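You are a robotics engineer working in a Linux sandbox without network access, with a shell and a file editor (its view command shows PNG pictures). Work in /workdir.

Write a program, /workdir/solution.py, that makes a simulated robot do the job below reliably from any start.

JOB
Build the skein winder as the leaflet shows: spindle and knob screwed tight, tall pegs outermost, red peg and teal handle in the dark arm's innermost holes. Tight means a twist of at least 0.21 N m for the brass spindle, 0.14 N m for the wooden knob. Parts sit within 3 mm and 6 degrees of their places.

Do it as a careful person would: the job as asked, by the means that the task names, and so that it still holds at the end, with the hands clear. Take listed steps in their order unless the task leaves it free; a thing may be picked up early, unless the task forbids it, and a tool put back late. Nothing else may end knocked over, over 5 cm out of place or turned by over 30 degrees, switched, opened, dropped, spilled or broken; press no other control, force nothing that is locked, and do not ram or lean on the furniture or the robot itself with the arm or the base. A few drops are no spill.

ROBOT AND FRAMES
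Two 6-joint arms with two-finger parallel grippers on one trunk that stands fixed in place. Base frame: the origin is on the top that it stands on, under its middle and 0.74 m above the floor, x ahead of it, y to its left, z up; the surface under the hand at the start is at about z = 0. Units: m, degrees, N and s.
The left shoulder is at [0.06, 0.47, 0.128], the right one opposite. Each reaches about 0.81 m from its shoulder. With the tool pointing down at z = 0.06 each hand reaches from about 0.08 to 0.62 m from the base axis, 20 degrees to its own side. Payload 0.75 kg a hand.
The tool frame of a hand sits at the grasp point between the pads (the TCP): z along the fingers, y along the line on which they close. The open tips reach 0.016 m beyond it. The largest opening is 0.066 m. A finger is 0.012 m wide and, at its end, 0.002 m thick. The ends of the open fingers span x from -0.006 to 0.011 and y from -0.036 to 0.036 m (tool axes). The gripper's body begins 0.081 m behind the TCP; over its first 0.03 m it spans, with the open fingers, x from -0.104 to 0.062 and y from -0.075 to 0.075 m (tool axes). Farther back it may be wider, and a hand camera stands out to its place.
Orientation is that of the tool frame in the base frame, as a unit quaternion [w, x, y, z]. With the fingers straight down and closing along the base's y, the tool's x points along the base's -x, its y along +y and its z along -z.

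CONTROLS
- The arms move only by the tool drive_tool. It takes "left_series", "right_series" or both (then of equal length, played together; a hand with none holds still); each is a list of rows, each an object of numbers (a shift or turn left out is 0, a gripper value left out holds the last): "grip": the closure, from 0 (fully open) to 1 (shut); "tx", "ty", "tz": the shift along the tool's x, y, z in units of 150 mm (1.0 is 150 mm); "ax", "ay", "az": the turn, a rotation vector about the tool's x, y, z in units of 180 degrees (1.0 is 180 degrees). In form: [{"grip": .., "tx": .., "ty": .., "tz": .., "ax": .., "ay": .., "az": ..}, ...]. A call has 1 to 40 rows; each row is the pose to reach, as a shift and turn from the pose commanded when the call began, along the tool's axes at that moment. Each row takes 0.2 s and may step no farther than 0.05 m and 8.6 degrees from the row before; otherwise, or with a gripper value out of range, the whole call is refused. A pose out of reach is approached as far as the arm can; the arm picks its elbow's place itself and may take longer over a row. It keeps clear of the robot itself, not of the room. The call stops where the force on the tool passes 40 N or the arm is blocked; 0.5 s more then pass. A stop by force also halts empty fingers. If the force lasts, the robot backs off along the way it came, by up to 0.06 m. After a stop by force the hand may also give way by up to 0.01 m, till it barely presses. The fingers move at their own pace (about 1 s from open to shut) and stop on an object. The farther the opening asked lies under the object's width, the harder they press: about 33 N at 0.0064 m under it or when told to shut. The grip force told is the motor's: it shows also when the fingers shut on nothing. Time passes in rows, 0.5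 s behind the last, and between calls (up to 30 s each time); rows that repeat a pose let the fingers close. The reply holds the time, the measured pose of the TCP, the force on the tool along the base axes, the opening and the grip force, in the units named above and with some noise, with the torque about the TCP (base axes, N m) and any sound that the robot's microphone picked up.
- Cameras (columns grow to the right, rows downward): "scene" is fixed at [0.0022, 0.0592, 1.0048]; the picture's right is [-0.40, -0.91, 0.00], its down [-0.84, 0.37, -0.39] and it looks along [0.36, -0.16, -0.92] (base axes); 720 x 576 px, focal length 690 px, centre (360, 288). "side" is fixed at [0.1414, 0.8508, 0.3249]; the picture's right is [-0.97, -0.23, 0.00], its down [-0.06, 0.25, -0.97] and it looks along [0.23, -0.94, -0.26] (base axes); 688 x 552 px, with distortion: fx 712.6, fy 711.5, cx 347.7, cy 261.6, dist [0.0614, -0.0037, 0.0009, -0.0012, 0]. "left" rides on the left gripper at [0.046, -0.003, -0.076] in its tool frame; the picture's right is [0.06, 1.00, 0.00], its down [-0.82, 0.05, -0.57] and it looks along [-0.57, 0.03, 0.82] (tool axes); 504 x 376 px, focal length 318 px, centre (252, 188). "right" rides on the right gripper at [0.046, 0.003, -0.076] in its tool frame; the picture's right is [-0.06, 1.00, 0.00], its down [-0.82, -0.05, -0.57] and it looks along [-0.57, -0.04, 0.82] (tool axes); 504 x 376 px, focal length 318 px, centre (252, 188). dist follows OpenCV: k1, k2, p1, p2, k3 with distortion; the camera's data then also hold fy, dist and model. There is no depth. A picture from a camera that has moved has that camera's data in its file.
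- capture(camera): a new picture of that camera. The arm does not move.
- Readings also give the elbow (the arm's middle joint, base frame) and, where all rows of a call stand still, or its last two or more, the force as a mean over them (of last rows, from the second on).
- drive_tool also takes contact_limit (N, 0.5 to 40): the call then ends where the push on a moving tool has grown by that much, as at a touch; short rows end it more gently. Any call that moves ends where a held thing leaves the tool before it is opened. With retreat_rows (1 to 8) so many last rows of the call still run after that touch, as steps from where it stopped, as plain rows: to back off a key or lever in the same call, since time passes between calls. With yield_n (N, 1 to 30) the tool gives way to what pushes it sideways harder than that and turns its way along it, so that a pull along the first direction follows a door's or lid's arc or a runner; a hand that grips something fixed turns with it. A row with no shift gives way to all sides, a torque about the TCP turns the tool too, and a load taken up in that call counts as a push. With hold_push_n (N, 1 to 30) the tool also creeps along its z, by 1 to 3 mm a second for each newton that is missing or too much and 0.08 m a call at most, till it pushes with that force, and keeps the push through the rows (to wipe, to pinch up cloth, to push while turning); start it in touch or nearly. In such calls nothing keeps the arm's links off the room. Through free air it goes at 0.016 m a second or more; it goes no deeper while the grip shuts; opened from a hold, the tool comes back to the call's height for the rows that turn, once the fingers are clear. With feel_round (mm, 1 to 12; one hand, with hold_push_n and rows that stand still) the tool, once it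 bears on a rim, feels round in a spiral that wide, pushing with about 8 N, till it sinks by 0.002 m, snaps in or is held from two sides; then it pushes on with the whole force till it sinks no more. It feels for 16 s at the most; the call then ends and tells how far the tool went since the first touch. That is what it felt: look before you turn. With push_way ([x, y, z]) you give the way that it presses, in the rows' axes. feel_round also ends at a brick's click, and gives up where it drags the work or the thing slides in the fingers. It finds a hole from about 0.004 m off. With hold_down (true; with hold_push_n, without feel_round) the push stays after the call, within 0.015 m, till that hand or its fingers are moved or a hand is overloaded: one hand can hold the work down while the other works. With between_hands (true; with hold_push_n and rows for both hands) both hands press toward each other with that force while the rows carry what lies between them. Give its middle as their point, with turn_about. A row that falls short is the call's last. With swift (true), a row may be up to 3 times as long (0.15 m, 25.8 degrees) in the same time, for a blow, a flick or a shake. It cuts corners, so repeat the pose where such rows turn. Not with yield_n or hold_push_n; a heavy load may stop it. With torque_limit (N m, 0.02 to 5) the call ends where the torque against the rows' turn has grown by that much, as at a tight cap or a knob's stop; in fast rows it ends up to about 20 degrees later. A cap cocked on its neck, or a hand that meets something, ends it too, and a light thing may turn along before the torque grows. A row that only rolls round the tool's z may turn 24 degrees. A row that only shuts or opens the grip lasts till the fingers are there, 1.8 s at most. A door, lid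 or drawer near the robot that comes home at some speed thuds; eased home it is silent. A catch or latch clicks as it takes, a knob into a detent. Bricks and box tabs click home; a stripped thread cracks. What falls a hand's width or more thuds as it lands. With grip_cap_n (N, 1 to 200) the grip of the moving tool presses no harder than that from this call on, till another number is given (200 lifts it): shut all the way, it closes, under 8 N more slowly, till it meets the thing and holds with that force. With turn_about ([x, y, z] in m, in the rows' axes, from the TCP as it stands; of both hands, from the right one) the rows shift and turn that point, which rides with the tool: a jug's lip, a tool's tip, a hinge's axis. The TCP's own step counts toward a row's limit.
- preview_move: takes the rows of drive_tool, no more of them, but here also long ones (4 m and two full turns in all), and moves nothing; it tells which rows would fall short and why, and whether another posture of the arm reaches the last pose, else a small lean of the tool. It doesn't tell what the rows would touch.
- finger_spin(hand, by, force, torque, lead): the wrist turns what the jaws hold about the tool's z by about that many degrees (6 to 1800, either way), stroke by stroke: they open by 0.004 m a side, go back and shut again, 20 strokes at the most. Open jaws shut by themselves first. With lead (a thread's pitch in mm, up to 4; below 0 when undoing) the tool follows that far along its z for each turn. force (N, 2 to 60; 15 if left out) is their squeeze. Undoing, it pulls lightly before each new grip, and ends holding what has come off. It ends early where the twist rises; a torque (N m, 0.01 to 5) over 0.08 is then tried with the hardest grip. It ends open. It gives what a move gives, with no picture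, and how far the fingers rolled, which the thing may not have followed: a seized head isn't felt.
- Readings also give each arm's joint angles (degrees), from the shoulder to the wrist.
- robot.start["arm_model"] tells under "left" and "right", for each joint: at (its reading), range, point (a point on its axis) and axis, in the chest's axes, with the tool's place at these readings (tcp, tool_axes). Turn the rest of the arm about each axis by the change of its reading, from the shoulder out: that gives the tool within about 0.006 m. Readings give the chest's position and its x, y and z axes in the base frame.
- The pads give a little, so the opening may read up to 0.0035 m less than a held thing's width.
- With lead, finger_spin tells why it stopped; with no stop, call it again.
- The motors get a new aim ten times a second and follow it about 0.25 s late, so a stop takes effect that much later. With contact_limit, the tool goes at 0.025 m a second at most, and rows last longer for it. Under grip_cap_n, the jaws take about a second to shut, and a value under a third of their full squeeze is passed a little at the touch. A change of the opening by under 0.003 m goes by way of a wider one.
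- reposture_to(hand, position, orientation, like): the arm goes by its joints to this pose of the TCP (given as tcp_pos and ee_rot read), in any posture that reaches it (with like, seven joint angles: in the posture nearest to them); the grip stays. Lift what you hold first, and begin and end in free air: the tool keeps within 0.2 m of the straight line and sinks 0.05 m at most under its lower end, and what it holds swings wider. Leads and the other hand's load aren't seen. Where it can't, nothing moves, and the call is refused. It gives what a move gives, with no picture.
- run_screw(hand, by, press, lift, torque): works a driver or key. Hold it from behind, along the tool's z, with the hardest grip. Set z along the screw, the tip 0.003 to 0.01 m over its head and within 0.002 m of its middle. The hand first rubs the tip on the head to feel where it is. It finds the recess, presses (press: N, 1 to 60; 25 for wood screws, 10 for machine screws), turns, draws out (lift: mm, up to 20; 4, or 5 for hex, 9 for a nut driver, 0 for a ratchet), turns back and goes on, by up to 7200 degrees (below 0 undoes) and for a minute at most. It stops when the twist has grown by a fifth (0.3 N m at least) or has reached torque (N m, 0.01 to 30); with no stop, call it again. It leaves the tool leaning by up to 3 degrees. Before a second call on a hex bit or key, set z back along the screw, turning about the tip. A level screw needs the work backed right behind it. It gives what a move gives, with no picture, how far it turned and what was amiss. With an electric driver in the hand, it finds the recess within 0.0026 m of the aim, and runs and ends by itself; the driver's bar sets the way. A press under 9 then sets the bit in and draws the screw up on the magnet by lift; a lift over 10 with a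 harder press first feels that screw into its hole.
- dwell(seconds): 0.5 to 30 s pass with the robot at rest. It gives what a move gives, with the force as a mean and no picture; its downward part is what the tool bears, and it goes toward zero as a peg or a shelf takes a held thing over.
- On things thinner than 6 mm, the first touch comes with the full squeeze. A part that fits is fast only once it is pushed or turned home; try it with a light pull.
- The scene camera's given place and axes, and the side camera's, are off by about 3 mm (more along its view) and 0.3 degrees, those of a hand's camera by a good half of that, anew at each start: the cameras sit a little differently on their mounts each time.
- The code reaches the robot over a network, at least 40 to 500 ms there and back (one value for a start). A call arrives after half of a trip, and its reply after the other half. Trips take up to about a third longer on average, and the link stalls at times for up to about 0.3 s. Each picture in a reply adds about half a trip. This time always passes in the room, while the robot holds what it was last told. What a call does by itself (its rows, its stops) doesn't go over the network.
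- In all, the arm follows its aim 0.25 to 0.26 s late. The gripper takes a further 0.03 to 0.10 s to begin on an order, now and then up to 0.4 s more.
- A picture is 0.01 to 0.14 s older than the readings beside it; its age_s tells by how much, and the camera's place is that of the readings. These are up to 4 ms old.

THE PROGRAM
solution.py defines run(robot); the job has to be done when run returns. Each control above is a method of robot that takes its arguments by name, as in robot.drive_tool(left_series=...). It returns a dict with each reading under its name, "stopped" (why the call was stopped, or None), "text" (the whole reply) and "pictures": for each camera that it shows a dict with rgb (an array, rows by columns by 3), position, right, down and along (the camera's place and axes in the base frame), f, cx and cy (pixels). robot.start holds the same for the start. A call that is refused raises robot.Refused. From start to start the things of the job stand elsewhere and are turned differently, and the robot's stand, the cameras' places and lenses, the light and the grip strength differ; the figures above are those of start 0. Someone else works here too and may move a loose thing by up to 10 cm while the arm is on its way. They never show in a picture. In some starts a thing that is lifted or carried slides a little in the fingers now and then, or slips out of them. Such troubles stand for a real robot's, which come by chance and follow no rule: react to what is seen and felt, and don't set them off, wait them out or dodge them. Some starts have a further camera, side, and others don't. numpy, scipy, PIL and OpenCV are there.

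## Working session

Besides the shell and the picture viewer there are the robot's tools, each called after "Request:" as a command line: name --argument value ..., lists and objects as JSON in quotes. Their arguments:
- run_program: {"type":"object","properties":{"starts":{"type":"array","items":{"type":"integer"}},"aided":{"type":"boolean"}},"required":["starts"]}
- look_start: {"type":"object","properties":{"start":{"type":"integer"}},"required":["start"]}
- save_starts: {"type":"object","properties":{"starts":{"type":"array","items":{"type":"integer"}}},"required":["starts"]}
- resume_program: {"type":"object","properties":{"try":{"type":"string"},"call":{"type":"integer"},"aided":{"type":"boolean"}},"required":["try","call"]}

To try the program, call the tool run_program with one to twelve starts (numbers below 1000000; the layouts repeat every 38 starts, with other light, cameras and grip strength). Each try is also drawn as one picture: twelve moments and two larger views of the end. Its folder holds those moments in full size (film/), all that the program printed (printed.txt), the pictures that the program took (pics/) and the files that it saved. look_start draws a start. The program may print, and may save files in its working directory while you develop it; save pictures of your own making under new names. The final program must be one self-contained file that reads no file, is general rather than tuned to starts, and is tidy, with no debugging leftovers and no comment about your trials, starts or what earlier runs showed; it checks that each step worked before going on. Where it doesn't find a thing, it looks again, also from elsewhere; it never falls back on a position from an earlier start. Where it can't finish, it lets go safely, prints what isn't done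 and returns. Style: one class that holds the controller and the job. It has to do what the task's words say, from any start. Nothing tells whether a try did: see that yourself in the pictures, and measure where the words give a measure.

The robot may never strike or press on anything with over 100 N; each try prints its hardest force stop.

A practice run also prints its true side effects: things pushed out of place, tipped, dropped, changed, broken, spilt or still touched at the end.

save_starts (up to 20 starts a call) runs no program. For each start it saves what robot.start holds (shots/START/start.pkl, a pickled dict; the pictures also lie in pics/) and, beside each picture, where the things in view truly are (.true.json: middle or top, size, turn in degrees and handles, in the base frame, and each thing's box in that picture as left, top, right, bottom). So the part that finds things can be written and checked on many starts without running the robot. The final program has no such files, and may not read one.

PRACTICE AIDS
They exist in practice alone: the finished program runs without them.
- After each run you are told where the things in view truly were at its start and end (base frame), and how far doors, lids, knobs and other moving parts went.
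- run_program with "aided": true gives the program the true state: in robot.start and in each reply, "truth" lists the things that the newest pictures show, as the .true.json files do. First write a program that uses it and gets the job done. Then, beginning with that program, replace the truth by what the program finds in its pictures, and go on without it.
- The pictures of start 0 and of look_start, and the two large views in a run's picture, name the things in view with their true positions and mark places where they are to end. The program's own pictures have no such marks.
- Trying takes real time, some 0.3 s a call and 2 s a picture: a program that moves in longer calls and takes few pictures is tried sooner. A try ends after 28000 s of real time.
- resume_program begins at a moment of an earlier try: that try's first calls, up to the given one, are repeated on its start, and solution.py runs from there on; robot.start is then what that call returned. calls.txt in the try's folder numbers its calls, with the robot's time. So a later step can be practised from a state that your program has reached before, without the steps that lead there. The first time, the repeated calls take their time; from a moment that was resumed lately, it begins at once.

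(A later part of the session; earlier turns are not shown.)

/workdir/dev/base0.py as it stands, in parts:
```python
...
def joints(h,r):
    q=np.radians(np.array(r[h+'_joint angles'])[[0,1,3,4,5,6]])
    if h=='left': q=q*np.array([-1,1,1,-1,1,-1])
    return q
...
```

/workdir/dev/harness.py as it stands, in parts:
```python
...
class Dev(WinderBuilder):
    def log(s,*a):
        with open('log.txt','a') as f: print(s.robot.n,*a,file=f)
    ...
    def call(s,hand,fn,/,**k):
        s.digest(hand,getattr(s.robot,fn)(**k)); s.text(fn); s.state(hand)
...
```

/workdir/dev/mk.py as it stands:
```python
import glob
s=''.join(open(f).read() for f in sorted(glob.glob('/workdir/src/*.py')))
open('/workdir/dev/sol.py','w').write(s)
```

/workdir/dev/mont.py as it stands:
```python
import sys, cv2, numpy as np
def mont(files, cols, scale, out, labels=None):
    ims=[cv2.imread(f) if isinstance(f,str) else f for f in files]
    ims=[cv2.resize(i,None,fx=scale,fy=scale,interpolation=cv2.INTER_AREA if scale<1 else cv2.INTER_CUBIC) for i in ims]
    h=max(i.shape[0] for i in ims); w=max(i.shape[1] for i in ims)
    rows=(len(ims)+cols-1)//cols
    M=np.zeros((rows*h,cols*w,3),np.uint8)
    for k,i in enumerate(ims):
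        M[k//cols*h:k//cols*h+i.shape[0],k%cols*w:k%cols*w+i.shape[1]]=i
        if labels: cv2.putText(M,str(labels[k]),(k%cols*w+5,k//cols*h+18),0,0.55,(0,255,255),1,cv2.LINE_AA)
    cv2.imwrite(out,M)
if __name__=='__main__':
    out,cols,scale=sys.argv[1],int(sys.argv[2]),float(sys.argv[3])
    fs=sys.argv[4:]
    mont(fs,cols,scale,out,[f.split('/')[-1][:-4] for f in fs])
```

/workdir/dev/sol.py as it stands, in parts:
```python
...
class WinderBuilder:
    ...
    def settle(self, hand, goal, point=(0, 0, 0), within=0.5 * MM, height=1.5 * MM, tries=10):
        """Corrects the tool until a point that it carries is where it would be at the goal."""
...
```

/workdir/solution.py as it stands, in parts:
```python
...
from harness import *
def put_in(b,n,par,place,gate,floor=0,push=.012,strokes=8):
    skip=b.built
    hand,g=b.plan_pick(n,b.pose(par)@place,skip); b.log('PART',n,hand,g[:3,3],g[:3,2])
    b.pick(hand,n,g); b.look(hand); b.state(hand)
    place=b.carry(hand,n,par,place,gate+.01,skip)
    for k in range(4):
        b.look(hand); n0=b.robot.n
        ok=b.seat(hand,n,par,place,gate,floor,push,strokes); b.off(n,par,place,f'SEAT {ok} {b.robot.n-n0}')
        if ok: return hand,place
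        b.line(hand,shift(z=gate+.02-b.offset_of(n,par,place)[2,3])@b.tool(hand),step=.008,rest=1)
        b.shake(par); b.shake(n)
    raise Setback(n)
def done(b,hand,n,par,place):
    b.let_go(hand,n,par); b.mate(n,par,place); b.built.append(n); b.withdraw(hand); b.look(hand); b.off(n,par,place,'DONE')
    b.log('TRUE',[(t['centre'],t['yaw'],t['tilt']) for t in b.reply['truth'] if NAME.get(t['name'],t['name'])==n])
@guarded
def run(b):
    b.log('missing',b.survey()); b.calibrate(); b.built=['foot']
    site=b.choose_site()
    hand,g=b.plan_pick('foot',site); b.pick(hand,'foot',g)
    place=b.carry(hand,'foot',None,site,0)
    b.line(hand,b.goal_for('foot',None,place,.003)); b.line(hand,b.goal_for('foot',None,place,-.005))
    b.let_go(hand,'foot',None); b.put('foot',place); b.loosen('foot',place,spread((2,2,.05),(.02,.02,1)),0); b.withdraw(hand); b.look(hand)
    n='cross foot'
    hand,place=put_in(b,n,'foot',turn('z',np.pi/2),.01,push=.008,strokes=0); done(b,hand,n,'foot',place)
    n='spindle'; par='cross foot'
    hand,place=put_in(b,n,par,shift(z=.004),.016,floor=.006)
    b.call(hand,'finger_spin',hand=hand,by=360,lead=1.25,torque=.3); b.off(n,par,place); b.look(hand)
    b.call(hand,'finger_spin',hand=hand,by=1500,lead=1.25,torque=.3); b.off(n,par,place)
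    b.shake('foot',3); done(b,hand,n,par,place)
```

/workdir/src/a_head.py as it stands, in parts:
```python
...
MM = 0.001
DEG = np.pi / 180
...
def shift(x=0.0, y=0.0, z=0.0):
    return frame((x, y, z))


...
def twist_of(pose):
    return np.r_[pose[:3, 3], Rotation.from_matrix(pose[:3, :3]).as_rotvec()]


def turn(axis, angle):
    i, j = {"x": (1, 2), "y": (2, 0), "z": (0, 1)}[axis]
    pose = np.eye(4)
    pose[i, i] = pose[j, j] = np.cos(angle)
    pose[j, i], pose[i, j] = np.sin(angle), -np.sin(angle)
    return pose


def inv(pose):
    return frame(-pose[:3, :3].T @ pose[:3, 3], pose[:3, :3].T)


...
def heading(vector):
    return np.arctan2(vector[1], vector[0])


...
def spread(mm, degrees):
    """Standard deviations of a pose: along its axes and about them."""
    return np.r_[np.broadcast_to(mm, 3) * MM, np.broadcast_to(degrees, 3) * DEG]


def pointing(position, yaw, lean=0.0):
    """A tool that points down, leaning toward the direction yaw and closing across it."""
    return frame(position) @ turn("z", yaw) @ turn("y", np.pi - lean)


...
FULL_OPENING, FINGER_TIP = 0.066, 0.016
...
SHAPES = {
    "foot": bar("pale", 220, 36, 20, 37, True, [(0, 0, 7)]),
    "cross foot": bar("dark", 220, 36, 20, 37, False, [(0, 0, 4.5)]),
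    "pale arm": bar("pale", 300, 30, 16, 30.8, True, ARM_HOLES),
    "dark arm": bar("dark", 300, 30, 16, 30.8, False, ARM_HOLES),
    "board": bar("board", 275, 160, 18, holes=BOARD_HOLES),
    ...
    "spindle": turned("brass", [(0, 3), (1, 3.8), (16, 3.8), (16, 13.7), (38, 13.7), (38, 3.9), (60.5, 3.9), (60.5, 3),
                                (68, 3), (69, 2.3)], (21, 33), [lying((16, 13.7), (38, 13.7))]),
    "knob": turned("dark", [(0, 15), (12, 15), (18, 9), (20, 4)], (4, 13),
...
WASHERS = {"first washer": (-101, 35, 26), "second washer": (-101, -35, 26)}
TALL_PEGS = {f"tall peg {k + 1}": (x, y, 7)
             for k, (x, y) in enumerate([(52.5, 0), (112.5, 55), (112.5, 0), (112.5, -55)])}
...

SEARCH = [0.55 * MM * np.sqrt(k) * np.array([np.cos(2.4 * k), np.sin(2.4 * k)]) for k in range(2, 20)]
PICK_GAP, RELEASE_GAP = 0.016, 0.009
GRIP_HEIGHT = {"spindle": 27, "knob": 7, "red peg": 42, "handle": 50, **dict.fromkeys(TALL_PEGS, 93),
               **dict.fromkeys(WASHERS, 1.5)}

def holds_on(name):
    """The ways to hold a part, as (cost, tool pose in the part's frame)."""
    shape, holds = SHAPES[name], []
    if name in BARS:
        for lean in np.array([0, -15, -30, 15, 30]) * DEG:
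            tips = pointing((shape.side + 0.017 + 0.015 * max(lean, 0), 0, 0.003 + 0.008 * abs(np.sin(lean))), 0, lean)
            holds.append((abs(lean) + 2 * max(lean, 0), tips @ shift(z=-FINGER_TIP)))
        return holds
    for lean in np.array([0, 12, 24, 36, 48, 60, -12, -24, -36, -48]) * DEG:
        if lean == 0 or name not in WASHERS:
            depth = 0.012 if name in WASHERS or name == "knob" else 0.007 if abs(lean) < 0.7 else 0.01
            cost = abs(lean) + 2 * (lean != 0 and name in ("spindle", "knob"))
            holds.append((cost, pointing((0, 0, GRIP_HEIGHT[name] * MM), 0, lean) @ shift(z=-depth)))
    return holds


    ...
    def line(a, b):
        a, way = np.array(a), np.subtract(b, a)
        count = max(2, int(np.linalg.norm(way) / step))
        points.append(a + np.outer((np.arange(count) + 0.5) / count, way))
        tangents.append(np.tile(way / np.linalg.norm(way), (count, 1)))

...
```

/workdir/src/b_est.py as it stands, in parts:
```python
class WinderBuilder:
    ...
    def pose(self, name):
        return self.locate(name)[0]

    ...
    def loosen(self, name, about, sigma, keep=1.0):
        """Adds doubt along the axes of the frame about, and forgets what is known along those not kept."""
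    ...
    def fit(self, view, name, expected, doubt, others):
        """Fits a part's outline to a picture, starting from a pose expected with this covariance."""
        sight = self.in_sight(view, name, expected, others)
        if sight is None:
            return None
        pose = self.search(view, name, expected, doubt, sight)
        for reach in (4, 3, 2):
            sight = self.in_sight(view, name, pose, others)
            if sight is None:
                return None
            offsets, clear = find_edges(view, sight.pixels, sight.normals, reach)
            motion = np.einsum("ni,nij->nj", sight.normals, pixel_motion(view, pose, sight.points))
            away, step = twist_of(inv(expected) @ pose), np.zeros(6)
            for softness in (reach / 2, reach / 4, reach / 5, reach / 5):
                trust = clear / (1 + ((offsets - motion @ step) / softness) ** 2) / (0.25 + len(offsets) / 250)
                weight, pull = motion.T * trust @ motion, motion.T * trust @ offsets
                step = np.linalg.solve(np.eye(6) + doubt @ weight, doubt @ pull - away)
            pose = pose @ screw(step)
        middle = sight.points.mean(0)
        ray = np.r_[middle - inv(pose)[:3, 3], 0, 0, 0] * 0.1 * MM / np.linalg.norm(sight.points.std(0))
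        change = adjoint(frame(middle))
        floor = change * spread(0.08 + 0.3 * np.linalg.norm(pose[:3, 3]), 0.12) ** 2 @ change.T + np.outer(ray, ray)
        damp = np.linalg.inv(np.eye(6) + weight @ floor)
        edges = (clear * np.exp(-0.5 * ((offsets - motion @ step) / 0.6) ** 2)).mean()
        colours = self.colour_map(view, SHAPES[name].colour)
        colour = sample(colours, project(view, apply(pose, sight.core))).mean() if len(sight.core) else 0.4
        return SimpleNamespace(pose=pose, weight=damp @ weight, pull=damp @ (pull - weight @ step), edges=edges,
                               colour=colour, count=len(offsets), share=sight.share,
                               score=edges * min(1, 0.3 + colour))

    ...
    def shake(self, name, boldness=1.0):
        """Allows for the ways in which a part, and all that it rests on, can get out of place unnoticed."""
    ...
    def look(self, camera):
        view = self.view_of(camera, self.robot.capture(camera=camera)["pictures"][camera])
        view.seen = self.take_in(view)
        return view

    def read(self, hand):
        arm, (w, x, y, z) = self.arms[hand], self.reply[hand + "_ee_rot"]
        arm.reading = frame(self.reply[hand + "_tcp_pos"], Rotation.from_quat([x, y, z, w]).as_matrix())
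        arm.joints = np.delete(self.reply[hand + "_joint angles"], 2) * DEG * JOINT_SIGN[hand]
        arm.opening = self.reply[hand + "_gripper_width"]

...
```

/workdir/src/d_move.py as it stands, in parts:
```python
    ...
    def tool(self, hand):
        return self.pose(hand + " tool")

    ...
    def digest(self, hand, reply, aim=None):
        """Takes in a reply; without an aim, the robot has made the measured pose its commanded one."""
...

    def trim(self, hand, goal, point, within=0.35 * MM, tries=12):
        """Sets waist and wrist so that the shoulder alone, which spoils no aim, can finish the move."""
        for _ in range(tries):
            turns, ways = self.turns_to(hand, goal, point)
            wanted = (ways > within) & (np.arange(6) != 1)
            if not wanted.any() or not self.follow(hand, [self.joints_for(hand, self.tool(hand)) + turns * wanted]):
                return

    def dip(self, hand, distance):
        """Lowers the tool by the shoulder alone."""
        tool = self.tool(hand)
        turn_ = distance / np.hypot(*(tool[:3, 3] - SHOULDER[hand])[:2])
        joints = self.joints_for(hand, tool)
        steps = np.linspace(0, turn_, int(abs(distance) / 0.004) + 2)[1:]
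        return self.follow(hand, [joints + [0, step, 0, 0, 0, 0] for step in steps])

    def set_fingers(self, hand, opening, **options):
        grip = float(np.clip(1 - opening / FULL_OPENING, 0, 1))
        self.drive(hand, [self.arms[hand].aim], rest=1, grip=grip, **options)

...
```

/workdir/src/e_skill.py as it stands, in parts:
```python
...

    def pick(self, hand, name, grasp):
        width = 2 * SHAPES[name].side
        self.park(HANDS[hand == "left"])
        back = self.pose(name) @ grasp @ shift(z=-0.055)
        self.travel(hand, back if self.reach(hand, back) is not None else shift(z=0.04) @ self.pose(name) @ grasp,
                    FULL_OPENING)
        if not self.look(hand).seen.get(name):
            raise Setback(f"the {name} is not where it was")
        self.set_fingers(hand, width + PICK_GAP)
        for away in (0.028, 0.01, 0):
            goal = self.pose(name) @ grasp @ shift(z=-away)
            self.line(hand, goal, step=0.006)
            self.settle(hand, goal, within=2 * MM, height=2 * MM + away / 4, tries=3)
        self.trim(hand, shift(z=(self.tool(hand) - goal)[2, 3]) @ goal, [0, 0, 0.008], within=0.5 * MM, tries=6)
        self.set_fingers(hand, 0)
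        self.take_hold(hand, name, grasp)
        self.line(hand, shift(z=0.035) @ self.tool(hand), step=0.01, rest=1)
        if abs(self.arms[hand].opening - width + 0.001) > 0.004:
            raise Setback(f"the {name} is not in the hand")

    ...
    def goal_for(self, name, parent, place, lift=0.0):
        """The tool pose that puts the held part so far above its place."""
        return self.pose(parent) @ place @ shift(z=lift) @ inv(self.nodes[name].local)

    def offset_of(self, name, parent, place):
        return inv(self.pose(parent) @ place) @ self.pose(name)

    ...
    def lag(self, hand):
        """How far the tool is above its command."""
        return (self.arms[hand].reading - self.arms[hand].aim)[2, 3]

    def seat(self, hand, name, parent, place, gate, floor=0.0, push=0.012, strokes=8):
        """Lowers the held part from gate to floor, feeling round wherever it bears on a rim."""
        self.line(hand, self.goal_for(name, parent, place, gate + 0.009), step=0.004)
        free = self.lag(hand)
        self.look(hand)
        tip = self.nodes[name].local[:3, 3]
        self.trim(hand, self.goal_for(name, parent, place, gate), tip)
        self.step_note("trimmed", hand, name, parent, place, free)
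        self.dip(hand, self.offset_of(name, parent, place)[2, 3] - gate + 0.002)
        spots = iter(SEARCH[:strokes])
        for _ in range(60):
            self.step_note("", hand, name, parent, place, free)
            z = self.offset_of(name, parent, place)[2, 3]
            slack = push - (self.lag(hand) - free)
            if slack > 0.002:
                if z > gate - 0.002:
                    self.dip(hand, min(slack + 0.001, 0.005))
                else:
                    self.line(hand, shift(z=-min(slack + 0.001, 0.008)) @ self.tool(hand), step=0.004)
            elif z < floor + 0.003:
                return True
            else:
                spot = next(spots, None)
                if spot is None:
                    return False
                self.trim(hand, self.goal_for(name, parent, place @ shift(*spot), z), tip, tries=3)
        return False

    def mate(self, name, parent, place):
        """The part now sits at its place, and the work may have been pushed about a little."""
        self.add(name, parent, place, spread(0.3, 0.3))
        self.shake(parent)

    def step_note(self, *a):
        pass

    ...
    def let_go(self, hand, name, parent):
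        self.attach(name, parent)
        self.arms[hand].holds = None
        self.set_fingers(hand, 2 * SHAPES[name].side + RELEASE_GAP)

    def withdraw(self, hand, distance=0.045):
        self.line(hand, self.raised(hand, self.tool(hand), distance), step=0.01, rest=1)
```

Request:
run_program --starts '[4]' --aided true

```text
start 4: the program ran to its end; ended at 377 s after 149 calls; force stops 0; side effects: none; picture: runs/020_start4/film.png
truly, at the start (base frame, m): winder foot middle [0.356, 0.017, 0.01], turned 179.0 degrees; cross foot middle [0.373, 0.125, 0.01], turned -21.0 degrees; nylon washer middle [0.227, -0.241, 0.028], turned -95.0 degrees; nylon washer middle [0.221, -0.311, 0.028], turned -95.0 degrees; pale arm middle [0.331, 0.236, 0.008], turned -4.0 degrees; dark arm middle [0.433, 0.331, 0.008], turned 2.0 degrees; tall peg middle [0.441, -0.238, 0.057], turned -95.0 degrees; tall peg middle [0.436, -0.293, 0.057], turned -95.0 degrees; tall peg middle [0.432, -0.348, 0.057], turned -95.0 degrees; tall peg middle [0.377, -0.288, 0.057], turned -95.0 degrees; red peg middle [0.459, -0.055, 0.024], turned 87.0 degrees; teal handle middle [0.22, -0.125, 0.034], turned 71.0 degrees; brass spindle middle [0.229, 0.117, 0.034], turned -81.0 degrees; wooden knob middle [0.441, -0.142, 0.01], turned 117.0 degrees; peg board middle [0.324, -0.284, 0.013], turned -95.0 degrees; skein winder leaflet middle [0.639, -0.033, 0.133], turned -93.0 degrees
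truly, at the end (base frame, m): winder foot middle [0.209, -0.028, 0.01], turned 48.0 degrees; cross foot middle [0.209, -0.028, 0.01], turned 139.0 degrees; nylon washer middle [0.227, -0.241, 0.028], turned -95.0 degrees; nylon washer middle [0.221, -0.311, 0.028], turned -95.0 degrees; pale arm middle [0.331, 0.236, 0.008], turned -4.0 degrees; dark arm middle [0.433, 0.331, 0.008], turned 2.0 degrees; tall peg middle [0.441, -0.238, 0.057], turned -95.0 degrees; tall peg middle [0.436, -0.293, 0.057], turned -95.0 degrees; tall peg middle [0.432, -0.348, 0.057], turned -95.0 degrees; tall peg middle [0.377, -0.288, 0.057], turned -95.0 degrees; red peg middle [0.459, -0.055, 0.024], turned 87.0 degrees; teal handle middle [0.22, -0.125, 0.034], turned 71.0 degrees; brass spindle middle [0.209, -0.028, 0.041], turned -22.0 degrees; wooden knob middle [0.441, -0.142, 0.01], turned 117.0 degrees; peg board middle [0.324, -0.284, 0.013], turned -95.0 degrees; skein winder leaflet middle [0.639, -0.033, 0.133], turned -93.0 degrees
```

```bash
cd /workdir; W=270 dev/lg 020 45
```

```text
52 LOOK right [-0.7 0.3 0.4] fot:0.83/1 crt:0.82/3
52 PART cross foot left [0.04 0. 0.02] [ 0. 0. -1.]
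58 LOOK left [0.4 0.3 0.4] crt:0.98/1 pam?:0.70/0
67 LOOK left [ 0.4 0.1 -0.2] crt:0.90/1
67 F [1.1, -1.4, -6.6] T [-0.23, -0.13, 0.02] w 0.035 32.9 lag [ 2.9 -0.8 13.5] 
71 LOOK left [-0.3 -0.2 0.2] crt:0.91/0 fot:0.92/1
73 LOOK left [ 0.2 0.3 -0.2] crt:0.91/0 fot:0.73/0
78 . trimmed [-1.2 1.3 16.8] [ 0.1 0.1 -0.1] pre -3 Fz 1.5
79 . [-1.4 0.5 10.4] [-0.2 -0.3 0.2] pre -0 Fz 3.0
80 . [-1.4 0.5 10.4] [-0.2 -0.3 0.1] pre 5 Fz 7.0
81 . [-1.5 0.5 10.3] [-0.3 -0.3 0. ] pre 9 Fz 13.6
81 SEAT False 10 cross foot off [-1.5 0.5 10.3] [-0.3 -0.3 0. ]
83 LOOK left [ 0.3 -0.1 -0. ] crt:0.90/0 fot:0.68/0
85 LOOK left [-0.1 0.1 -0.1] crt:0.97/8 fot:0.72/0
97 . trimmed [-3. 2.2 20.9] [0.6 1.1 0.1] pre 2 Fz -2.0
98 . [-3.6 2.3 19.1] [0.5 0.8 0. ] pre 23 Fz 14.0
98 SEAT False 15 cross foot off [-3.6 2.3 19.1] [0.5 0.8 0. ]
100 LOOK left [ 0.1 0.1 -0.4] crt:0.86/11 fot:0.90/0
102 LOOK left [-0.1 0.1 -0.4] crt:0.90/7 fot:0.77/2
107 . trimmed [-1.1 0.5 15.9] [ 0.2 -0.1 0.2] pre -1 Fz -1.3
108 . [-2.6 1.5 11.7] [0.4 0.1 0.2] pre 3 Fz 1.5
109 . [-1.2 1.2 6.4] [-0. -0.4 0.3] pre 3 Fz 1.3
110 . [0.8 0. 0.9] [-0.2 -0.7 0.3] pre 6 Fz 8.5
110 SEAT True 10 cross foot off [0.8 0. 0.9] [-0.2 -0.7 0.3]
113 LOOK left [ 0.1 0.2 -0.5] crt:0.86/2 fot:0.81/9
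113 DONE cross foot off [-0.4 -0.2 -0.3] [ 0. -0.2 -0.2]
113 TRUE [([0.208, -0.026, 0.01], 140.0, 0)]
113 PART spindle left [-0. 0. 0.03] [ 0. -0. -1.]
116 LOOK left [ 0.1 -0.4 -0.1] crt:0.87/2 fot:0.78/6 spe:0.65/6 reg:0.93/1 bod?:0.66/1 knb:0.70/0
127 LOOK left [ 0.6 0.1 -0. ] spe!:0.40/1 fot:0.92/1 crt?:0.93/3
127 F [0.5, -1.1, -5.8] T [-0.24, -0.02, 0.04] w 0.0267 32.5 lag [ 0.8 -2.8 8.7] 
129 LOOK left [ 0.8 -0.5 -0.3] fot:0.72/3 spe:0.53/1 crt:0.62/11 bod:0.79/13 hae:0.84/6 fir:1.00/1
131 LOOK left [ 0.5 -0. 0. ] spe:0.56/0 fot:0.83/3 crt:0.69/11 hae:0.85/0 bod?:0.62/6
138 . trimmed [ 0.1 -0.9 21.3] [ 0.1 0. -0.3] pre -3 Fz 1.3
139 . [ 1.4 -0.4 16.7] [ 0.2 0.1 -0.3] pre -0 Fz 0.7
140 . [ 0. 0.2 13.9] [ 0.6 0.3 -0.3] pre 2 Fz 0.9
141 . [ 0.4 -0.2 5.4] [ 0.8 0.5 -0.3] pre 1 Fz 6.2
142 . [ 0.6 -0.6 5.2] [ 0.4 0.3 -0.2] pre 9 Fz 16.8
143 . [ 0.9 -1.6 4.9] [ 0.1 0. -0.3] pre 13 Fz 19.5
143 SEAT True 14 spindle off [ 0.9 -1.6 4.9] [ 0.1 0. -0.3]
144 finger_spin fingers rolled: 360.0 | strokes: 4
144 F [-0.6, 1.6, 2.0] T [0.07, 0.04, -0.01] w 0.066 0.0 lag [0. 0. 0.] 
144 spindle off [ 0.5 -3.8 11. ] [0.6 0.5 1.6]
145 LOOK left [ 0.6 -0.1 -0.1] spe!:0.56/1205 crt:0.79/87 fot:0.77/5 hae:0.89/2 bod:0.57/7
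146 finger_spin fingers rolled: 292.0 | strokes: 7 | stopped: the arm has no room for the strokes
146 F [2.5, -6.3, 0.5] T [0.2, 0.08, 0.05] w 0.0271 12.6 lag [0. 0. 0.] the arm has no room for the strokes
146 spindle off [-0.7 1.6 12.3] [ 0.2 -2.3 179.9]
149 LOOK left [ 0.3 0.1 -0.1] fot:0.72/2 spe:0.69/5 crt:0.78/8 pam:0.65/1
149 DONE spindle off [-0. 0.4 0.1] [-0.4 -0. -0. ]
149 TRUE [([0.209, -0.028, 0.041], -22.0, 0)]
```

```bash
cd /workdir; python3 - <<'E'
p='src/e_skill.py'; s=open(p).read()
a=s.index('    def seat('); b=s.index('    def mate(')
s=s[:a]+'''    def seat(self, hand, name, parent, place, gate, floor=0.0, push=0.009, tries=10):
        """Lowers the held part from gate to floor; where it bears on a rim, tries the spots around."""
        self.line(hand, self.goal_for(name, parent, place, gate + 0.008), step=0.004)
        free = self.lag(hand)
        self.look(hand)
        tip = self.nodes[name].local[:3, 3]

        def height():
            return self.offset_of(name, parent, place)[2, 3]

        for spot in SEARCH[:tries]:
            self.trim(hand, self.goal_for(name, parent, place @ shift(*spot), min(height(), gate)), tip)
            self.step_note("trimmed", hand, name, parent, place, free)
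            for _ in range(20):
                slack = push - (self.lag(hand) - free)
                if slack < 0.001:
                    break
                if height() > gate - 0.002 or slack < 0.005:
                    self.dip(hand, min(slack, 0.005))
                else:
                    self.line(hand, shift(z=-0.006) @ self.tool(hand), step=0.003)
            self.step_note("sunk", hand, name, parent, place, free)
            if height() < floor + 0.003:
                return True
            self.dip(hand, free + 0.002 - self.lag(hand), kick=0)
        return False

    def roll(self, hand, angle, step, **options):
        """Turns the last joint alone; tells whether it got through."""
        arm = self.arms[hand]
        for part in np.full(int(abs(angle) / (150 * DEG)) + 1, angle / (int(abs(angle) / (150 * DEG)) + 1)):
            rows = [{"az": float(a / np.pi)} for a in np.linspace(0, part, int(abs(part) / step) + 2)[1:]]
            self.digest(hand, self.robot.drive_tool(**{hand + "_series": rows}, **options), arm.aim @ turn("z", part))
            if self.halted:
                return False
        return True

'''+s[b:]
open(p,'w').write(s)
p='src/d_move.py'; s=open(p).read()
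s=s.replace('def dip(self, hand, distance):','def dip(self, hand, distance, **options):').replace('for step in steps])','for step in steps], **options)')
s=s.replace('within=0.35 * MM, tries=12','within=0.4 * MM, tries=8')
open(p,'w').write(s)
p='src/a_head.py'; s=open(p).read()
s=s.replace('''SEARCH = [0.55 * MM * np.sqrt(k) * np.array([np.cos(2.4 * k), np.sin(2.4 * k)]) for k in range(2, 20)]''','''SEARCH = [0.5 * MM * np.sqrt(max(k, 0)) * np.array([np.cos(2.4 * k), np.sin(2.4 * k)]) for k in range(-2, 20)]''')
open(p,'w').write(s)
s=open('solution.py').read()
s=s.replace('push=.012,strokes=8','push=.010,strokes=12').replace(".01,push=.008,strokes=0",".02,push=.008,strokes=7")
a=s.index("    b.call(hand,'finger_spin'"); 
s=s[:a]+'''    screw_in(b,hand,n,par,place)
'''
s=s.replace('@guarded','''def tq(b,hand,tag):
    arm=b.arms[hand]; r=b.reply
    b.log(tag,'q5 %.1f lag %.1f Tz %.2f Fz %.1f z %.1f'%(arm.joints[5]/DEG,twist_of(inv(arm.reading)@arm.aim)[5]/DEG,r[hand+'_ft_torque'][2],r[hand+'_ft_force'][2],b.tool(hand)[2,3]/MM),b.halted or '')
def truth(b,hand,*names):
    r=b.robot.capture(camera='scene'); r2=b.robot.capture(camera=hand)
    T={t['name']:t for t in r['truth']+r2['truth']}
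    b.log('TRUE',[(k[-5:],t['centre'],t['yaw'],t['tilt']) for k,t in T.items() if NAME.get(k,k) in names])
def screw_in(b,hand,n,par,place):
    arm=b.arms[hand]; w=2*SHAPES[n].side
    for k in range(9):
        tq(b,hand,'start')
        ok=b.roll(hand,150*DEG-arm.joints[5],12*DEG,torque_limit=.1); tq(b,hand,'rolled'); truth(b,hand,n,'foot')
        if not ok: break
        b.dip(hand,-.012,kick=0)
        if arm.holds: b.let_go(hand,n,par); b.mate(n,par,b.nodes[n].local)
        else: b.set_fingers(hand,w+RELEASE_GAP)
        b.roll(hand,-150*DEG-arm.joints[5],22*DEG); tq(b,hand,'back'); b.shake(par); b.look(hand)
        goal=b.tool(hand).copy(); goal[:2,3]=b.pose(n)[:2,3]; b.log('miss',((b.tool(hand)-goal)[:2,3]/MM).round(1),b.tool(hand)[:3,2])
        b.trim(hand,goal,[0,0,0.007],within=.6*MM,tries=4)
        b.set_fingers(hand,0); b.dip(hand,.012,kick=0)
    b.dip(hand,.02,kick=0)
    for k in range(14):
        b.roll(hand,1.5*DEG,2*DEG); tq(b,hand,'t')
        if k%7==6: truth(b,hand,n,'foot')
@guarded''')
open('solution.py','w').write(s)
E
cd dev; python3 mk.py; cd ../runs/020_start4;  python3 ../../dev/mont.py ../../dev/v.png 2 0.8 o_0073_left.jpg o_0116_left.jpg o_0127_left.jpg o_0131_left.jpg
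```

```text
(no output)
```

Request:
run_program --starts '[4]' --aided true

```text
start 4: the program ran to its end; ended at 260 s after 156 calls; force stops 0; side effects: winder cross is still touched; winder spindle is still touched; picture: runs/021_start4/film.png
truly, at the start (base frame, m): winder foot middle [0.356, 0.017, 0.01], turned 179.0 degrees; cross foot middle [0.373, 0.125, 0.01], turned -21.0 degrees; nylon washer middle [0.227, -0.241, 0.028], turned -95.0 degrees; nylon washer middle [0.221, -0.311, 0.028], turned -95.0 degrees; pale arm middle [0.331, 0.236, 0.008], turned -4.0 degrees; dark arm middle [0.433, 0.331, 0.008], turned 2.0 degrees; tall peg middle [0.441, -0.238, 0.057], turned -95.0 degrees; tall peg middle [0.436, -0.293, 0.057], turned -95.0 degrees; tall peg middle [0.432, -0.348, 0.057], turned -95.0 degrees; tall peg middle [0.377, -0.288, 0.057], turned -95.0 degrees; red peg middle [0.459, -0.055, 0.024], turned 87.0 degrees; teal handle middle [0.22, -0.125, 0.034], turned 71.0 degrees; brass spindle middle [0.229, 0.117, 0.034], turned -81.0 degrees; wooden knob middle [0.441, -0.142, 0.01], turned 117.0 degrees; peg board middle [0.324, -0.284, 0.013], turned -95.0 degrees; skein winder leaflet middle [0.639, -0.033, 0.133], turned -93.0 degrees
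truly, at the end (base frame, m): winder foot middle [0.208, -0.026, 0.01], turned 50.0 degrees; cross foot middle [0.207, -0.026, 0.01], turned 140.0 degrees; nylon washer middle [0.227, -0.241, 0.028], turned -95.0 degrees; nylon washer middle [0.221, -0.311, 0.028], turned -95.0 degrees; pale arm middle [0.331, 0.236, 0.008], turned -4.0 degrees; dark arm middle [0.433, 0.331, 0.008], turned 2.0 degrees; tall peg middle [0.441, -0.238, 0.057], turned -95.0 degrees; tall peg middle [0.436, -0.293, 0.057], turned -95.0 degrees; tall peg middle [0.432, -0.348, 0.057], turned -95.0 degrees; tall peg middle [0.377, -0.288, 0.057], turned -95.0 degrees; red peg middle [0.459, -0.055, 0.024], turned 87.0 degrees; teal handle middle [0.22, -0.125, 0.034], turned 71.0 degrees; brass spindle middle [0.208, -0.026, 0.043], turned 77.0 degrees; wooden knob middle [0.441, -0.142, 0.01], turned 117.0 degrees; peg board middle [0.324, -0.284, 0.013], turned -95.0 degrees; skein winder leaflet middle [0.639, -0.033, 0.133], turned -93.0 degrees
```

```bash
cd /workdir; W=170 dev/lg 021 65
```

```text
67 LOOK left [-0.1 0.4 -0.3] crt:0.90/0 fot:0.92/0
69 LOOK left [ 0.2 -0. 0.4] crt:0.91/0 fot:0.89/1
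73 . trimmed [-1.5 1.1 27. ] [ 0.4 0.4 -0.4] pre -2 Fz 1.8
77 . sunk [-1. 1. 19.8] [ 0. -0.2 -0.2] pre 8 Fz 12.5
84 . trimmed [ 0.6 -0.2 15.2] [-0.4 -0.5 -0.2] pre -2 Fz 1.5
87 . sunk [ 1.3 -1. -0.5] [-0.8 -1.1 -0.1] pre 8 Fz 12.8
87 SEAT True 20 cross foot off [ 1.3 -1. -0.5] [-0.8 -1.1 -0.1]
90 LOOK left [-0.1 -0.3 0.1] crt:0.90/1 fot:0.84/1
90 DONE cross foot off [-0.1 -0.1 0.1] [ 0. 0.1 -0.1]
90 TRUE [([0.208, -0.025, 0.01], 140.0, 0)]
90 PART spindle left [-0. 0. 0.03] [ 0. -0. -1.]
94 LOOK left [ 0.1 -0.2 -0.1] crt:0.82/1 fot:0.78/7 spe:0.60/4 reg:0.89/1 bod?:0.65/2 knb:0.70/0
107 LOOK left [ 0.5 -0.1 -0. ] spe!:0.41/1 fot:0.91/1 crt?:0.87/3
107 F [-0.2, -1.2, -6.8] T [-0.16, -0.13, 0.01] w 0.0269 33.1 lag [ 0.3 -2.6 8. ] 
109 LOOK left [ 0.6 -0.1 0. ] spe:0.55/1 fot:0.79/5 crt:0.62/6 bod:0.84/8 hae:0.87/2 fir:1.00/1
111 LOOK left [ 0.6 -0.1 -0.3] spe:0.55/0 fot:0.84/3 crt:0.60/23 hae:0.89/1 bod?:0.62/5
114 . trimmed [ 0.2 -0.6 20.5] [ 0.6 0.1 -0.1] pre -2 Fz -0.1
119 . sunk [-1.1 0.7 4.7] [ 1.1 0.2 -0.1] pre 9 Fz 16.6
119 SEAT True 10 spindle off [-1.1 0.7 4.7] [ 1.1 0.2 -0.1]
119 start q5 -5.8 lag 0.2 Tz 0.03 Fz 16.6 z 40.7 
121 rolled q5 149.9 lag 0.2 Tz 0.03 Fz 11.9 z 39.9 
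123 TRUE [(' foot', [0.207, -0.024, 0.01], 50.0, 0), ('indle', [0.207, -0.024, 0.043], 112.0, 0)]
128 back q5 -149.3 lag -0.4 Tz -0.02 Fz -0.3 z 36.8 
129 LOOK left [ 0.1 0.4 -0.2] spe:0.58/4 fot:0.67/1 crt?:0.76/13
129 miss [-0.6 1. ] [-0. 0.02 -1. ]
134 start q5 -149.7 lag -0.3 Tz 0.02 Fz 10.1 z 36.2 
135 rolled q5 -133.2 lag 0.0 Tz -0.07 Fz -0.5 z 36.4 stopped in row 3 (left hand): the torque grew by the amount asked; the commanded pose is now the measured one
137 TRUE [(' foot', [0.207, -0.025, 0.01], 50.0, 0), ('indle', [0.207, -0.025, 0.043], 95.0, 0)]
139 t q5 -133.4 lag 1.8 Tz 0.13 Fz 19.0 z 36.2 
140 t q5 -132.4 lag 2.2 Tz 0.20 Fz 17.8 z 36.2 
141 t q5 -130.8 lag 2.2 Tz 0.15 Fz 20.1 z 36.2 
142 t q5 -129.2 lag 2.1 Tz 0.18 Fz 15.8 z 36.2 
143 t q5 -127.8 lag 2.2 Tz 0.19 Fz 16.3 z 36.1 
144 t q5 -126.4 lag 2.2 Tz 0.21 Fz 17.2 z 36.1 
145 t q5 -125.0 lag 2.4 Tz 0.19 Fz 16.5 z 36.1 
147 TRUE [(' foot', [0.207, -0.025, 0.01], 50.0, 0), ('indle', [0.208, -0.025, 0.043], 87.0, 0)]
148 t q5 -123.5 lag 2.4 Tz 0.25 Fz 17.1 z 36.1 
149 t q5 -122.0 lag 2.4 Tz 0.26 Fz 15.1 z 36.1 
150 t q5 -120.6 lag 2.5 Tz 0.24 Fz 15.4 z 36.1 
151 t q5 -119.3 lag 2.7 Tz 0.27 Fz 16.6 z 36.1 
152 t q5 -118.0 lag 2.9 Tz 0.28 Fz 15.4 z 36.1 
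153 t q5 -116.4 lag 2.7 Tz 0.32 Fz 15.3 z 36.3 
154 t q5 -115.2 lag 3.1 Tz 0.33 Fz 14.5 z 36.3 
156 TRUE [(' foot', [0.208, -0.026, 0.01], 50.0, 0), ('indle', [0.208, -0.026, 0.043], 77.0, 0)]
```

View /workdir/dev/v.png

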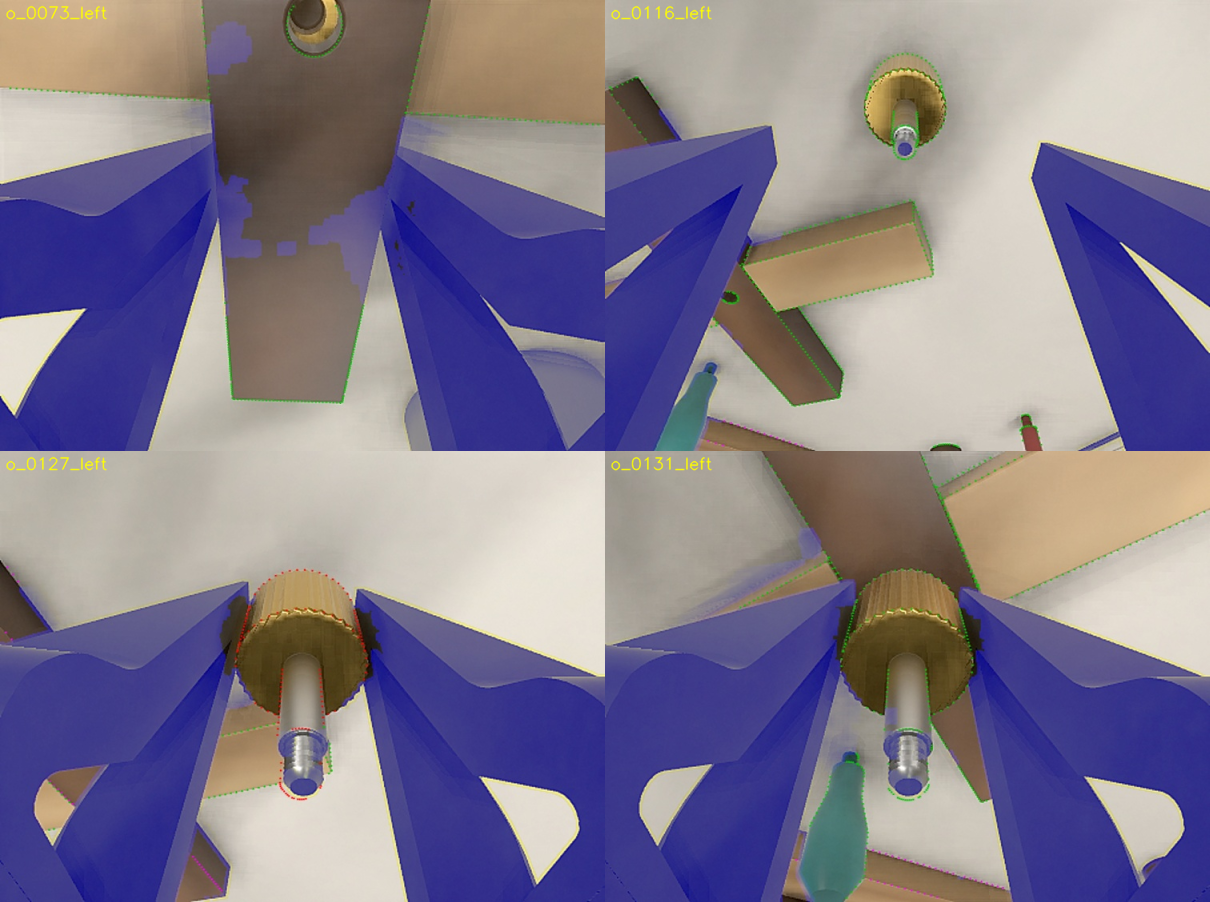

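```bash
cd /workdir; python3 - <<'E'
p='src/a_head.py'; s=open(p).read()
s=s.replace('(68, 3), (69, 2.3)]','(67, 3), (69, 1.9)]')
a=s.index('GRIP_HEIGHT = '); b=s.index('def holds_on')
s=s[:a]+'''# Where a part is gripped along its axis, and how far the fingertips reach beyond that.
GRIPS = {"spindle": (31, 7), "knob": (7, 4.5), "red peg": (42, 9), "handle": (50, 9),
         **dict.fromkeys(TALL_PEGS, (93, 9)), **dict.fromkeys(WASHERS, (1.5, 4))}


'''+s[b:]
s=s.replace('''            depth = 0.012 if name in WASHERS or name == "knob" else 0.007 if abs(lean) < 0.7 else 0.01
''','''            height, beyond = np.array(GRIPS[name]) * MM
''').replace('pointing((0, 0, GRIP_HEIGHT[name] * MM), 0, lean) @ shift(z=-depth)','pointing((0, 0, height), 0, lean) @ shift(z=beyond - FINGER_TIP)')
open(p,'w').write(s)
p='src/b_est.py'; s=open(p).read()
s=s.replace('score=edges * min(1, 0.3 + colour))','score=edges * min(1, 0.3 + colour) * (1.25 if name == "spindle" else 1))')
open(p,'w').write(s)
p='src/e_skill.py'; s=open(p).read()
s=s.replace('''        free = self.lag(hand)
        self.look(hand)''','''        free = self.arms[hand].free_lag = self.lag(hand)
        self.look(hand)''')
s=s.replace('''    def seat(''','''    def bear(self, hand, push):
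        """Sets the command so far below where it would just start the tool sinking."""
        self.dip(hand, self.arms[hand].free_lag + push - self.lag(hand), kick=0)

    def seat(''',1)
s=s.replace('self.dip(hand, free + 0.002 - self.lag(hand), kick=0)','self.bear(hand, 0.002)')
open(p,'w').write(s)
s=open('solution.py').read()
a=s.index('def screw_in'); b=s.index('@guarded')
s=s[:a]+'''def screw_in(b,hand,n,par,place):
    arm=b.arms[hand]; w=2*SHAPES[n].side
    for k in range(14):
        b.bear(hand,.006)
        ok=b.roll(hand,150*DEG-arm.joints[5],8*DEG,torque_limit=.1,grip_cap_n=16); tq(b,hand,'rolled')
        if not ok: break
        if k%2==0: truth(b,hand,n,'foot')
        b.bear(hand,-.006)
        if arm.holds: b.let_go(hand,n,par); b.mate(n,par,b.nodes[n].local)
        else: b.set_fingers(hand,w+RELEASE_GAP)
        b.roll(hand,-150*DEG-arm.joints[5],22*DEG); b.shake(par); b.loosen(n,b.pose(n),spread((0,0,1),0)); b.look(hand)
        goal=b.tool(hand).copy(); goal[:2,3]=b.pose(n)[:2,3]; b.log('miss',((b.tool(hand)-goal)[:2,3]/MM).round(1),b.tool(hand)[:3,2],'z %.1f'%(b.tool(hand)[2,3]/MM),'part %.1f'%(b.pose(n)[2,3]/MM))
        b.trim(hand,goal,[0,0,0.007],within=.6*MM,tries=4)
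        b.set_fingers(hand,0)
    truth(b,hand,n,'foot')
    b.set_fingers(hand,0,grip_cap_n=200); b.dip(hand,.018,kick=0)
    for k in range(10):
        b.roll(hand,1.5*DEG,2*DEG); tq(b,hand,'t')
        if b.reply[hand+'_ft_torque'][2]>.45: break
    truth(b,hand,n,'foot')
    b.roll(hand,-twist_of(inv(arm.reading)@arm.aim)[5],2*DEG); b.bear(hand,-.006); b.set_fingers(hand,w+RELEASE_GAP); b.withdraw(hand); b.shake(par); b.look(hand)
'''+s[b:]
open('solution.py','w').write(s)
E
cd dev; python3 mk.py
```

```text
(no output)
```

Request:
run_program --starts '[4]' --aided true

```text
start 4: the program ran to its end; ended at 335 s after 192 calls; force stops 0; side effects: none; picture: runs/022_start4/film.png
truly, at the start (base frame, m): winder foot middle [0.356, 0.017, 0.01], turned 179.0 degrees; cross foot middle [0.373, 0.125, 0.01], turned -21.0 degrees; nylon washer middle [0.227, -0.241, 0.028], turned -95.0 degrees; nylon washer middle [0.221, -0.311, 0.028], turned -95.0 degrees; pale arm middle [0.331, 0.236, 0.008], turned -4.0 degrees; dark arm middle [0.433, 0.331, 0.008], turned 2.0 degrees; tall peg middle [0.441, -0.238, 0.057], turned -95.0 degrees; tall peg middle [0.436, -0.293, 0.057], turned -95.0 degrees; tall peg middle [0.432, -0.348, 0.057], turned -95.0 degrees; tall peg middle [0.377, -0.288, 0.057], turned -95.0 degrees; red peg middle [0.459, -0.055, 0.024], turned 87.0 degrees; teal handle middle [0.22, -0.125, 0.034], turned 71.0 degrees; brass spindle middle [0.229, 0.117, 0.034], turned -81.0 degrees; wooden knob middle [0.441, -0.142, 0.01], turned 117.0 degrees; peg board middle [0.324, -0.284, 0.013], turned -95.0 degrees; skein winder leaflet middle [0.639, -0.033, 0.133], turned -93.0 degrees
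truly, at the end (base frame, m): winder foot middle [0.212, -0.032, 0.01], turned 50.0 degrees; cross foot middle [0.212, -0.031, 0.01], turned 140.0 degrees; nylon washer middle [0.227, -0.241, 0.028], turned -95.0 degrees; nylon washer middle [0.221, -0.311, 0.028], turned -95.0 degrees; pale arm middle [0.331, 0.236, 0.008], turned -4.0 degrees; dark arm middle [0.433, 0.331, 0.008], turned 2.0 degrees; tall peg middle [0.441, -0.238, 0.057], turned -95.0 degrees; tall peg middle [0.436, -0.293, 0.057], turned -95.0 degrees; tall peg middle [0.432, -0.348, 0.057], turned -95.0 degrees; tall peg middle [0.377, -0.288, 0.057], turned -95.0 degrees; red peg middle [0.459, -0.055, 0.024], turned 87.0 degrees; teal handle middle [0.22, -0.125, 0.034], turned 71.0 degrees; brass spindle middle [0.212, -0.032, 0.039], turned -152.0 degrees; wooden knob middle [0.441, -0.142, 0.01], turned 117.0 degrees; peg board middle [0.324, -0.284, 0.013], turned -95.0 degrees; skein winder leaflet middle [0.639, -0.033, 0.133], turned -93.0 degrees
```

```bash
cd /workdir; W=150 dev/lg 022 65
```

```text
69 LOOK left [ 0.8 -0.2 -0.3] crt:0.88/4
69 F [0.9, -1.1, -4.9] T [-0.17, -0.15, 0.0] w 0.0351 32.7 lag [ 3. -1.1 13.3] 
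73 LOOK left [ 0.5 0.3 -0.4] crt:0.89/0 fot:0.91/0
75 LOOK left [ 0.2 0. -0.1] crt:0.90/0 fot:0.91/2
78 . trimmed [-0.8 0.8 26.3] [-0.2 0.1 -0.1] pre -1 Fz -0.1
85 . sunk [-0.3 -1.1 -0. ] [-0.8 -0.9 -0. ] pre 8 Fz 12.9
85 SEAT True 12 cross foot off [-0.3 -1.1 -0. ] [-0.8 -0.9 -0. ]
88 LOOK left [ 0.1 -0.1 -0.5] crt:0.90/1 fot:0.84/5
88 DONE cross foot off [-0. -0.1 -0.2] [ 0. 0.2 -0.2]
88 TRUE [([0.21, -0.025, 0.01], 140.0, 0)]
88 PART spindle left [-0. 0. 0.04] [ 0. -0. -1.]
91 LOOK left [ 0.2 -0.2 -0.1] crt:0.87/1 fot:0.78/3 spe:0.78/4 reg:0.89/1 bod?:0.64/3 knb:0.70/0
100 LOOK left [ 0.6 -0. 0.1] spe:0.54/2 fot:0.88/1 crt?:0.88/4
100 F [1.0, -1.4, -5.0] T [-0.18, -0.02, 0.02] w 0.0266 33.2 lag [ 0.9 -2.8 7.8] 
102 LOOK left [ 0.6 -0.2 0. ] fot:0.77/4 spe:0.70/3 crt:0.60/6 bod:0.77/11 hae:0.84/4 fir:0.98/1
104 LOOK left [0.6 0.1 0. ] spe:0.64/12 fot:0.79/3 crt:0.68/11 hae:0.89/0 bod:0.85/6
112 . trimmed [-0.4 0.3 17.9] [0.4 0.3 0.1] pre -5 Fz 0.3
117 . sunk [-0.2 -0.5 4.7] [0.7 0.4 0.1] pre 9 Fz 16.4
117 SEAT True 15 spindle off [-0.2 -0.5 4.7] [0.7 0.4 0.1]
120 rolled q5 149.9 lag 0.3 Tz 0.02 Fz 7.1 z 45.2 
122 TRUE [(' foot', [0.21, -0.027, 0.01], 50.0, 0), ('indle', [0.21, -0.027, 0.043], 112.0, 0)]
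128 LOOK left [0.1 0.1 0.1] spe:0.80/2 fot:0.79/10 crt?:0.77/22
128 miss [-0.2 0.7] [ 0. -0. -1.] z 44.5 part 8.9
135 rolled q5 149.5 lag 0.4 Tz 0.07 Fz 8.2 z 42.8 
140 LOOK left [0.4 0.2 0.1] spe:0.86/1 fot:0.78/1 crt:0.60/21
140 miss [0.3 2.5] [-0. 0. -1.] z 42.7 part 7.8
149 rolled q5 149.6 lag 0.8 Tz 0.02 Fz 7.1 z 40.7 
151 TRUE [(' foot', [0.211, -0.03, 0.01], 50.0, 0), ('indle', [0.211, -0.03, 0.041], -125.0, 0)]
156 LOOK left [ 0.3 0.3 -0.1] spe:0.82/2 fot:0.68/1 crt?:0.56/19
156 miss [-1.7 0.6] [ 0. -0. -1.] z 38.5 part 6.6
161 rolled q5 149.4 lag 0.5 Tz 0.02 Fz 5.8 z 37.1 
166 LOOK left [ 0.1 -0. 0.1] spe:0.79/3 fot:0.74/0 crt?:0.71/16
166 miss [2. 2.] [ 0. -0.01 -1. ] z 35.6 part 5.3
171 rolled q5 -73.4 lag 0.0 Tz -0.04 Fz -0.1 z 35.6 stopped in row 12 (left hand): the torque grew by the amount asked; the commanded pose is now the 
173 TRUE [(' foot', [0.212, -0.031, 0.01], 50.0, 0), ('indle', [0.212, -0.031, 0.039], -140.0, 0)]
176 t q5 -73.5 lag 1.6 Tz 0.10 Fz 14.2 z 35.5 
177 t q5 -71.9 lag 1.6 Tz 0.15 Fz 13.8 z 35.5 
178 t q5 -70.8 lag 2.1 Tz 0.19 Fz 15.0 z 35.5 
179 t q5 -69.2 lag 1.9 Tz 0.17 Fz 14.6 z 35.5 
180 t q5 -67.8 lag 2.0 Tz 0.17 Fz 14.6 z 35.5 
181 t q5 -66.6 lag 2.3 Tz 0.21 Fz 16.1 z 35.5 
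182 t q5 -65.1 lag 2.4 Tz 0.24 Fz 15.4 z 35.5 
183 t q5 -63.8 lag 2.5 Tz 0.25 Fz 18.8 z 35.5 
184 t q5 -62.2 lag 2.4 Tz 0.18 Fz 14.0 z 35.5 
185 t q5 -60.8 lag 2.5 Tz 0.21 Fz 17.9 z 35.5 
187 TRUE [(' foot', [0.212, -0.032, 0.01], 50.0, 0), ('indle', [0.212, -0.032, 0.039], -152.0, 0)]
192 LOOK left [0.2 0.2 0.4] spe:0.78/3 fot?:0.44/1 crt:0.90/4 knb:1.00/0
```

```bash
cd /workdir; python3 - <<'E'
p='src/e_skill.py'; s=open(p).read()
a=s.index('        for away in (0.028, 0.01, 0):'); b=s.index('        self.set_fingers(hand, 0)')
s=s[:a]+'''        self.close_in(hand, self.pose(name) @ grasp, (0.028, 0.012, 0))
'''+s[b:]
s=s.replace('''    def pick(self''','''    def close_in(self, hand, goal, stages):
        """Brings the open fingers round a part, along the tool's axis."""
        for away in stages:
            self.line(hand, goal @ shift(z=-away), step=0.006)
            self.settle(hand, goal @ shift(z=-away), within=2 * MM, height=1.5 * MM + away / 4, tries=3)
        self.trim(hand, shift(z=(self.tool(hand) - goal)[2, 3]) @ goal, [0, 0, 0.008], within=0.5 * MM, tries=6)

    def pick(self''',1)
open(p,'w').write(s)
s=open('solution.py').read()
a=s.index("        b.roll(hand,-150*DEG"); b=s.index("        b.set_fingers(hand,0)\n")
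s=s[:a]+'''        b.line(hand,shift(z=.01)@b.tool(hand)); b.roll(hand,-150*DEG-arm.joints[5],22*DEG); b.shake(par); b.loosen(n,b.pose(n),spread((0,0,1),0)); b.look(hand)
        goal=pointing(b.pose(n)[:3,3]+[0,0,(sum(GRIPS[n][:1])-GRIPS[n][1])*MM+FINGER_TIP],heading(-b.tool(hand)[:3,0])); n0=b.robot.n
        b.close_in(hand,goal,(0,)); b.log('miss',b.robot.n-n0,((b.tool(hand)-goal)[:3,3]/MM).round(1),b.tool(hand)[:3,2],'part %.1f'%(b.pose(n)[2,3]/MM))
'''+s[b:]
s=s.replace('b.bear(hand,.006)','b.bear(hand,.004)').replace('grip_cap_n=16','grip_cap_n=20').replace('for k in range(10):\n        b.roll(hand,1.5*DEG','for k in range(14):\n        b.roll(hand,2*DEG')
s=s.replace("if k%2==0: truth(b,hand,n,'foot')","pass")
s=s.replace("b.withdraw(hand); b.shake(par); b.look(hand)\n","b.mate(n,par,place); b.built.append(n); b.withdraw(hand); b.look(hand)\n")
s+='''    n='first washer'; par='spindle'
    hand,place=put_in(b,n,par,shift(z=.038),.031); done(b,hand,n,par,place)
    n='pale arm'; place=inv(b.pose(par))@b.pose('foot')@shift(z=.045)
    hand,place=put_in(b,n,par,shift(z=.041)@turn('z',heading(place[:3,0])),.028,push=.008); done(b,hand,n,par,place)
    n='dark arm'; par='pale arm'
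    hand,place=put_in(b,n,par,turn('z',np.pi/2),.020,push=.008); done(b,hand,n,par,place)
    n='second washer'; par='spindle'
    hand,place=put_in(b,n,par,shift(z=.057),.012); done(b,hand,n,par,place)
    n='knob'
    hand,place=put_in(b,n,par,shift(z=.0605),.0085,floor=.006)
    screw_in(b,hand,n,par,place)
'''
open('solution.py','w').write(s)
E
cd dev; python3 mk.py
```

```text
(no output)
```

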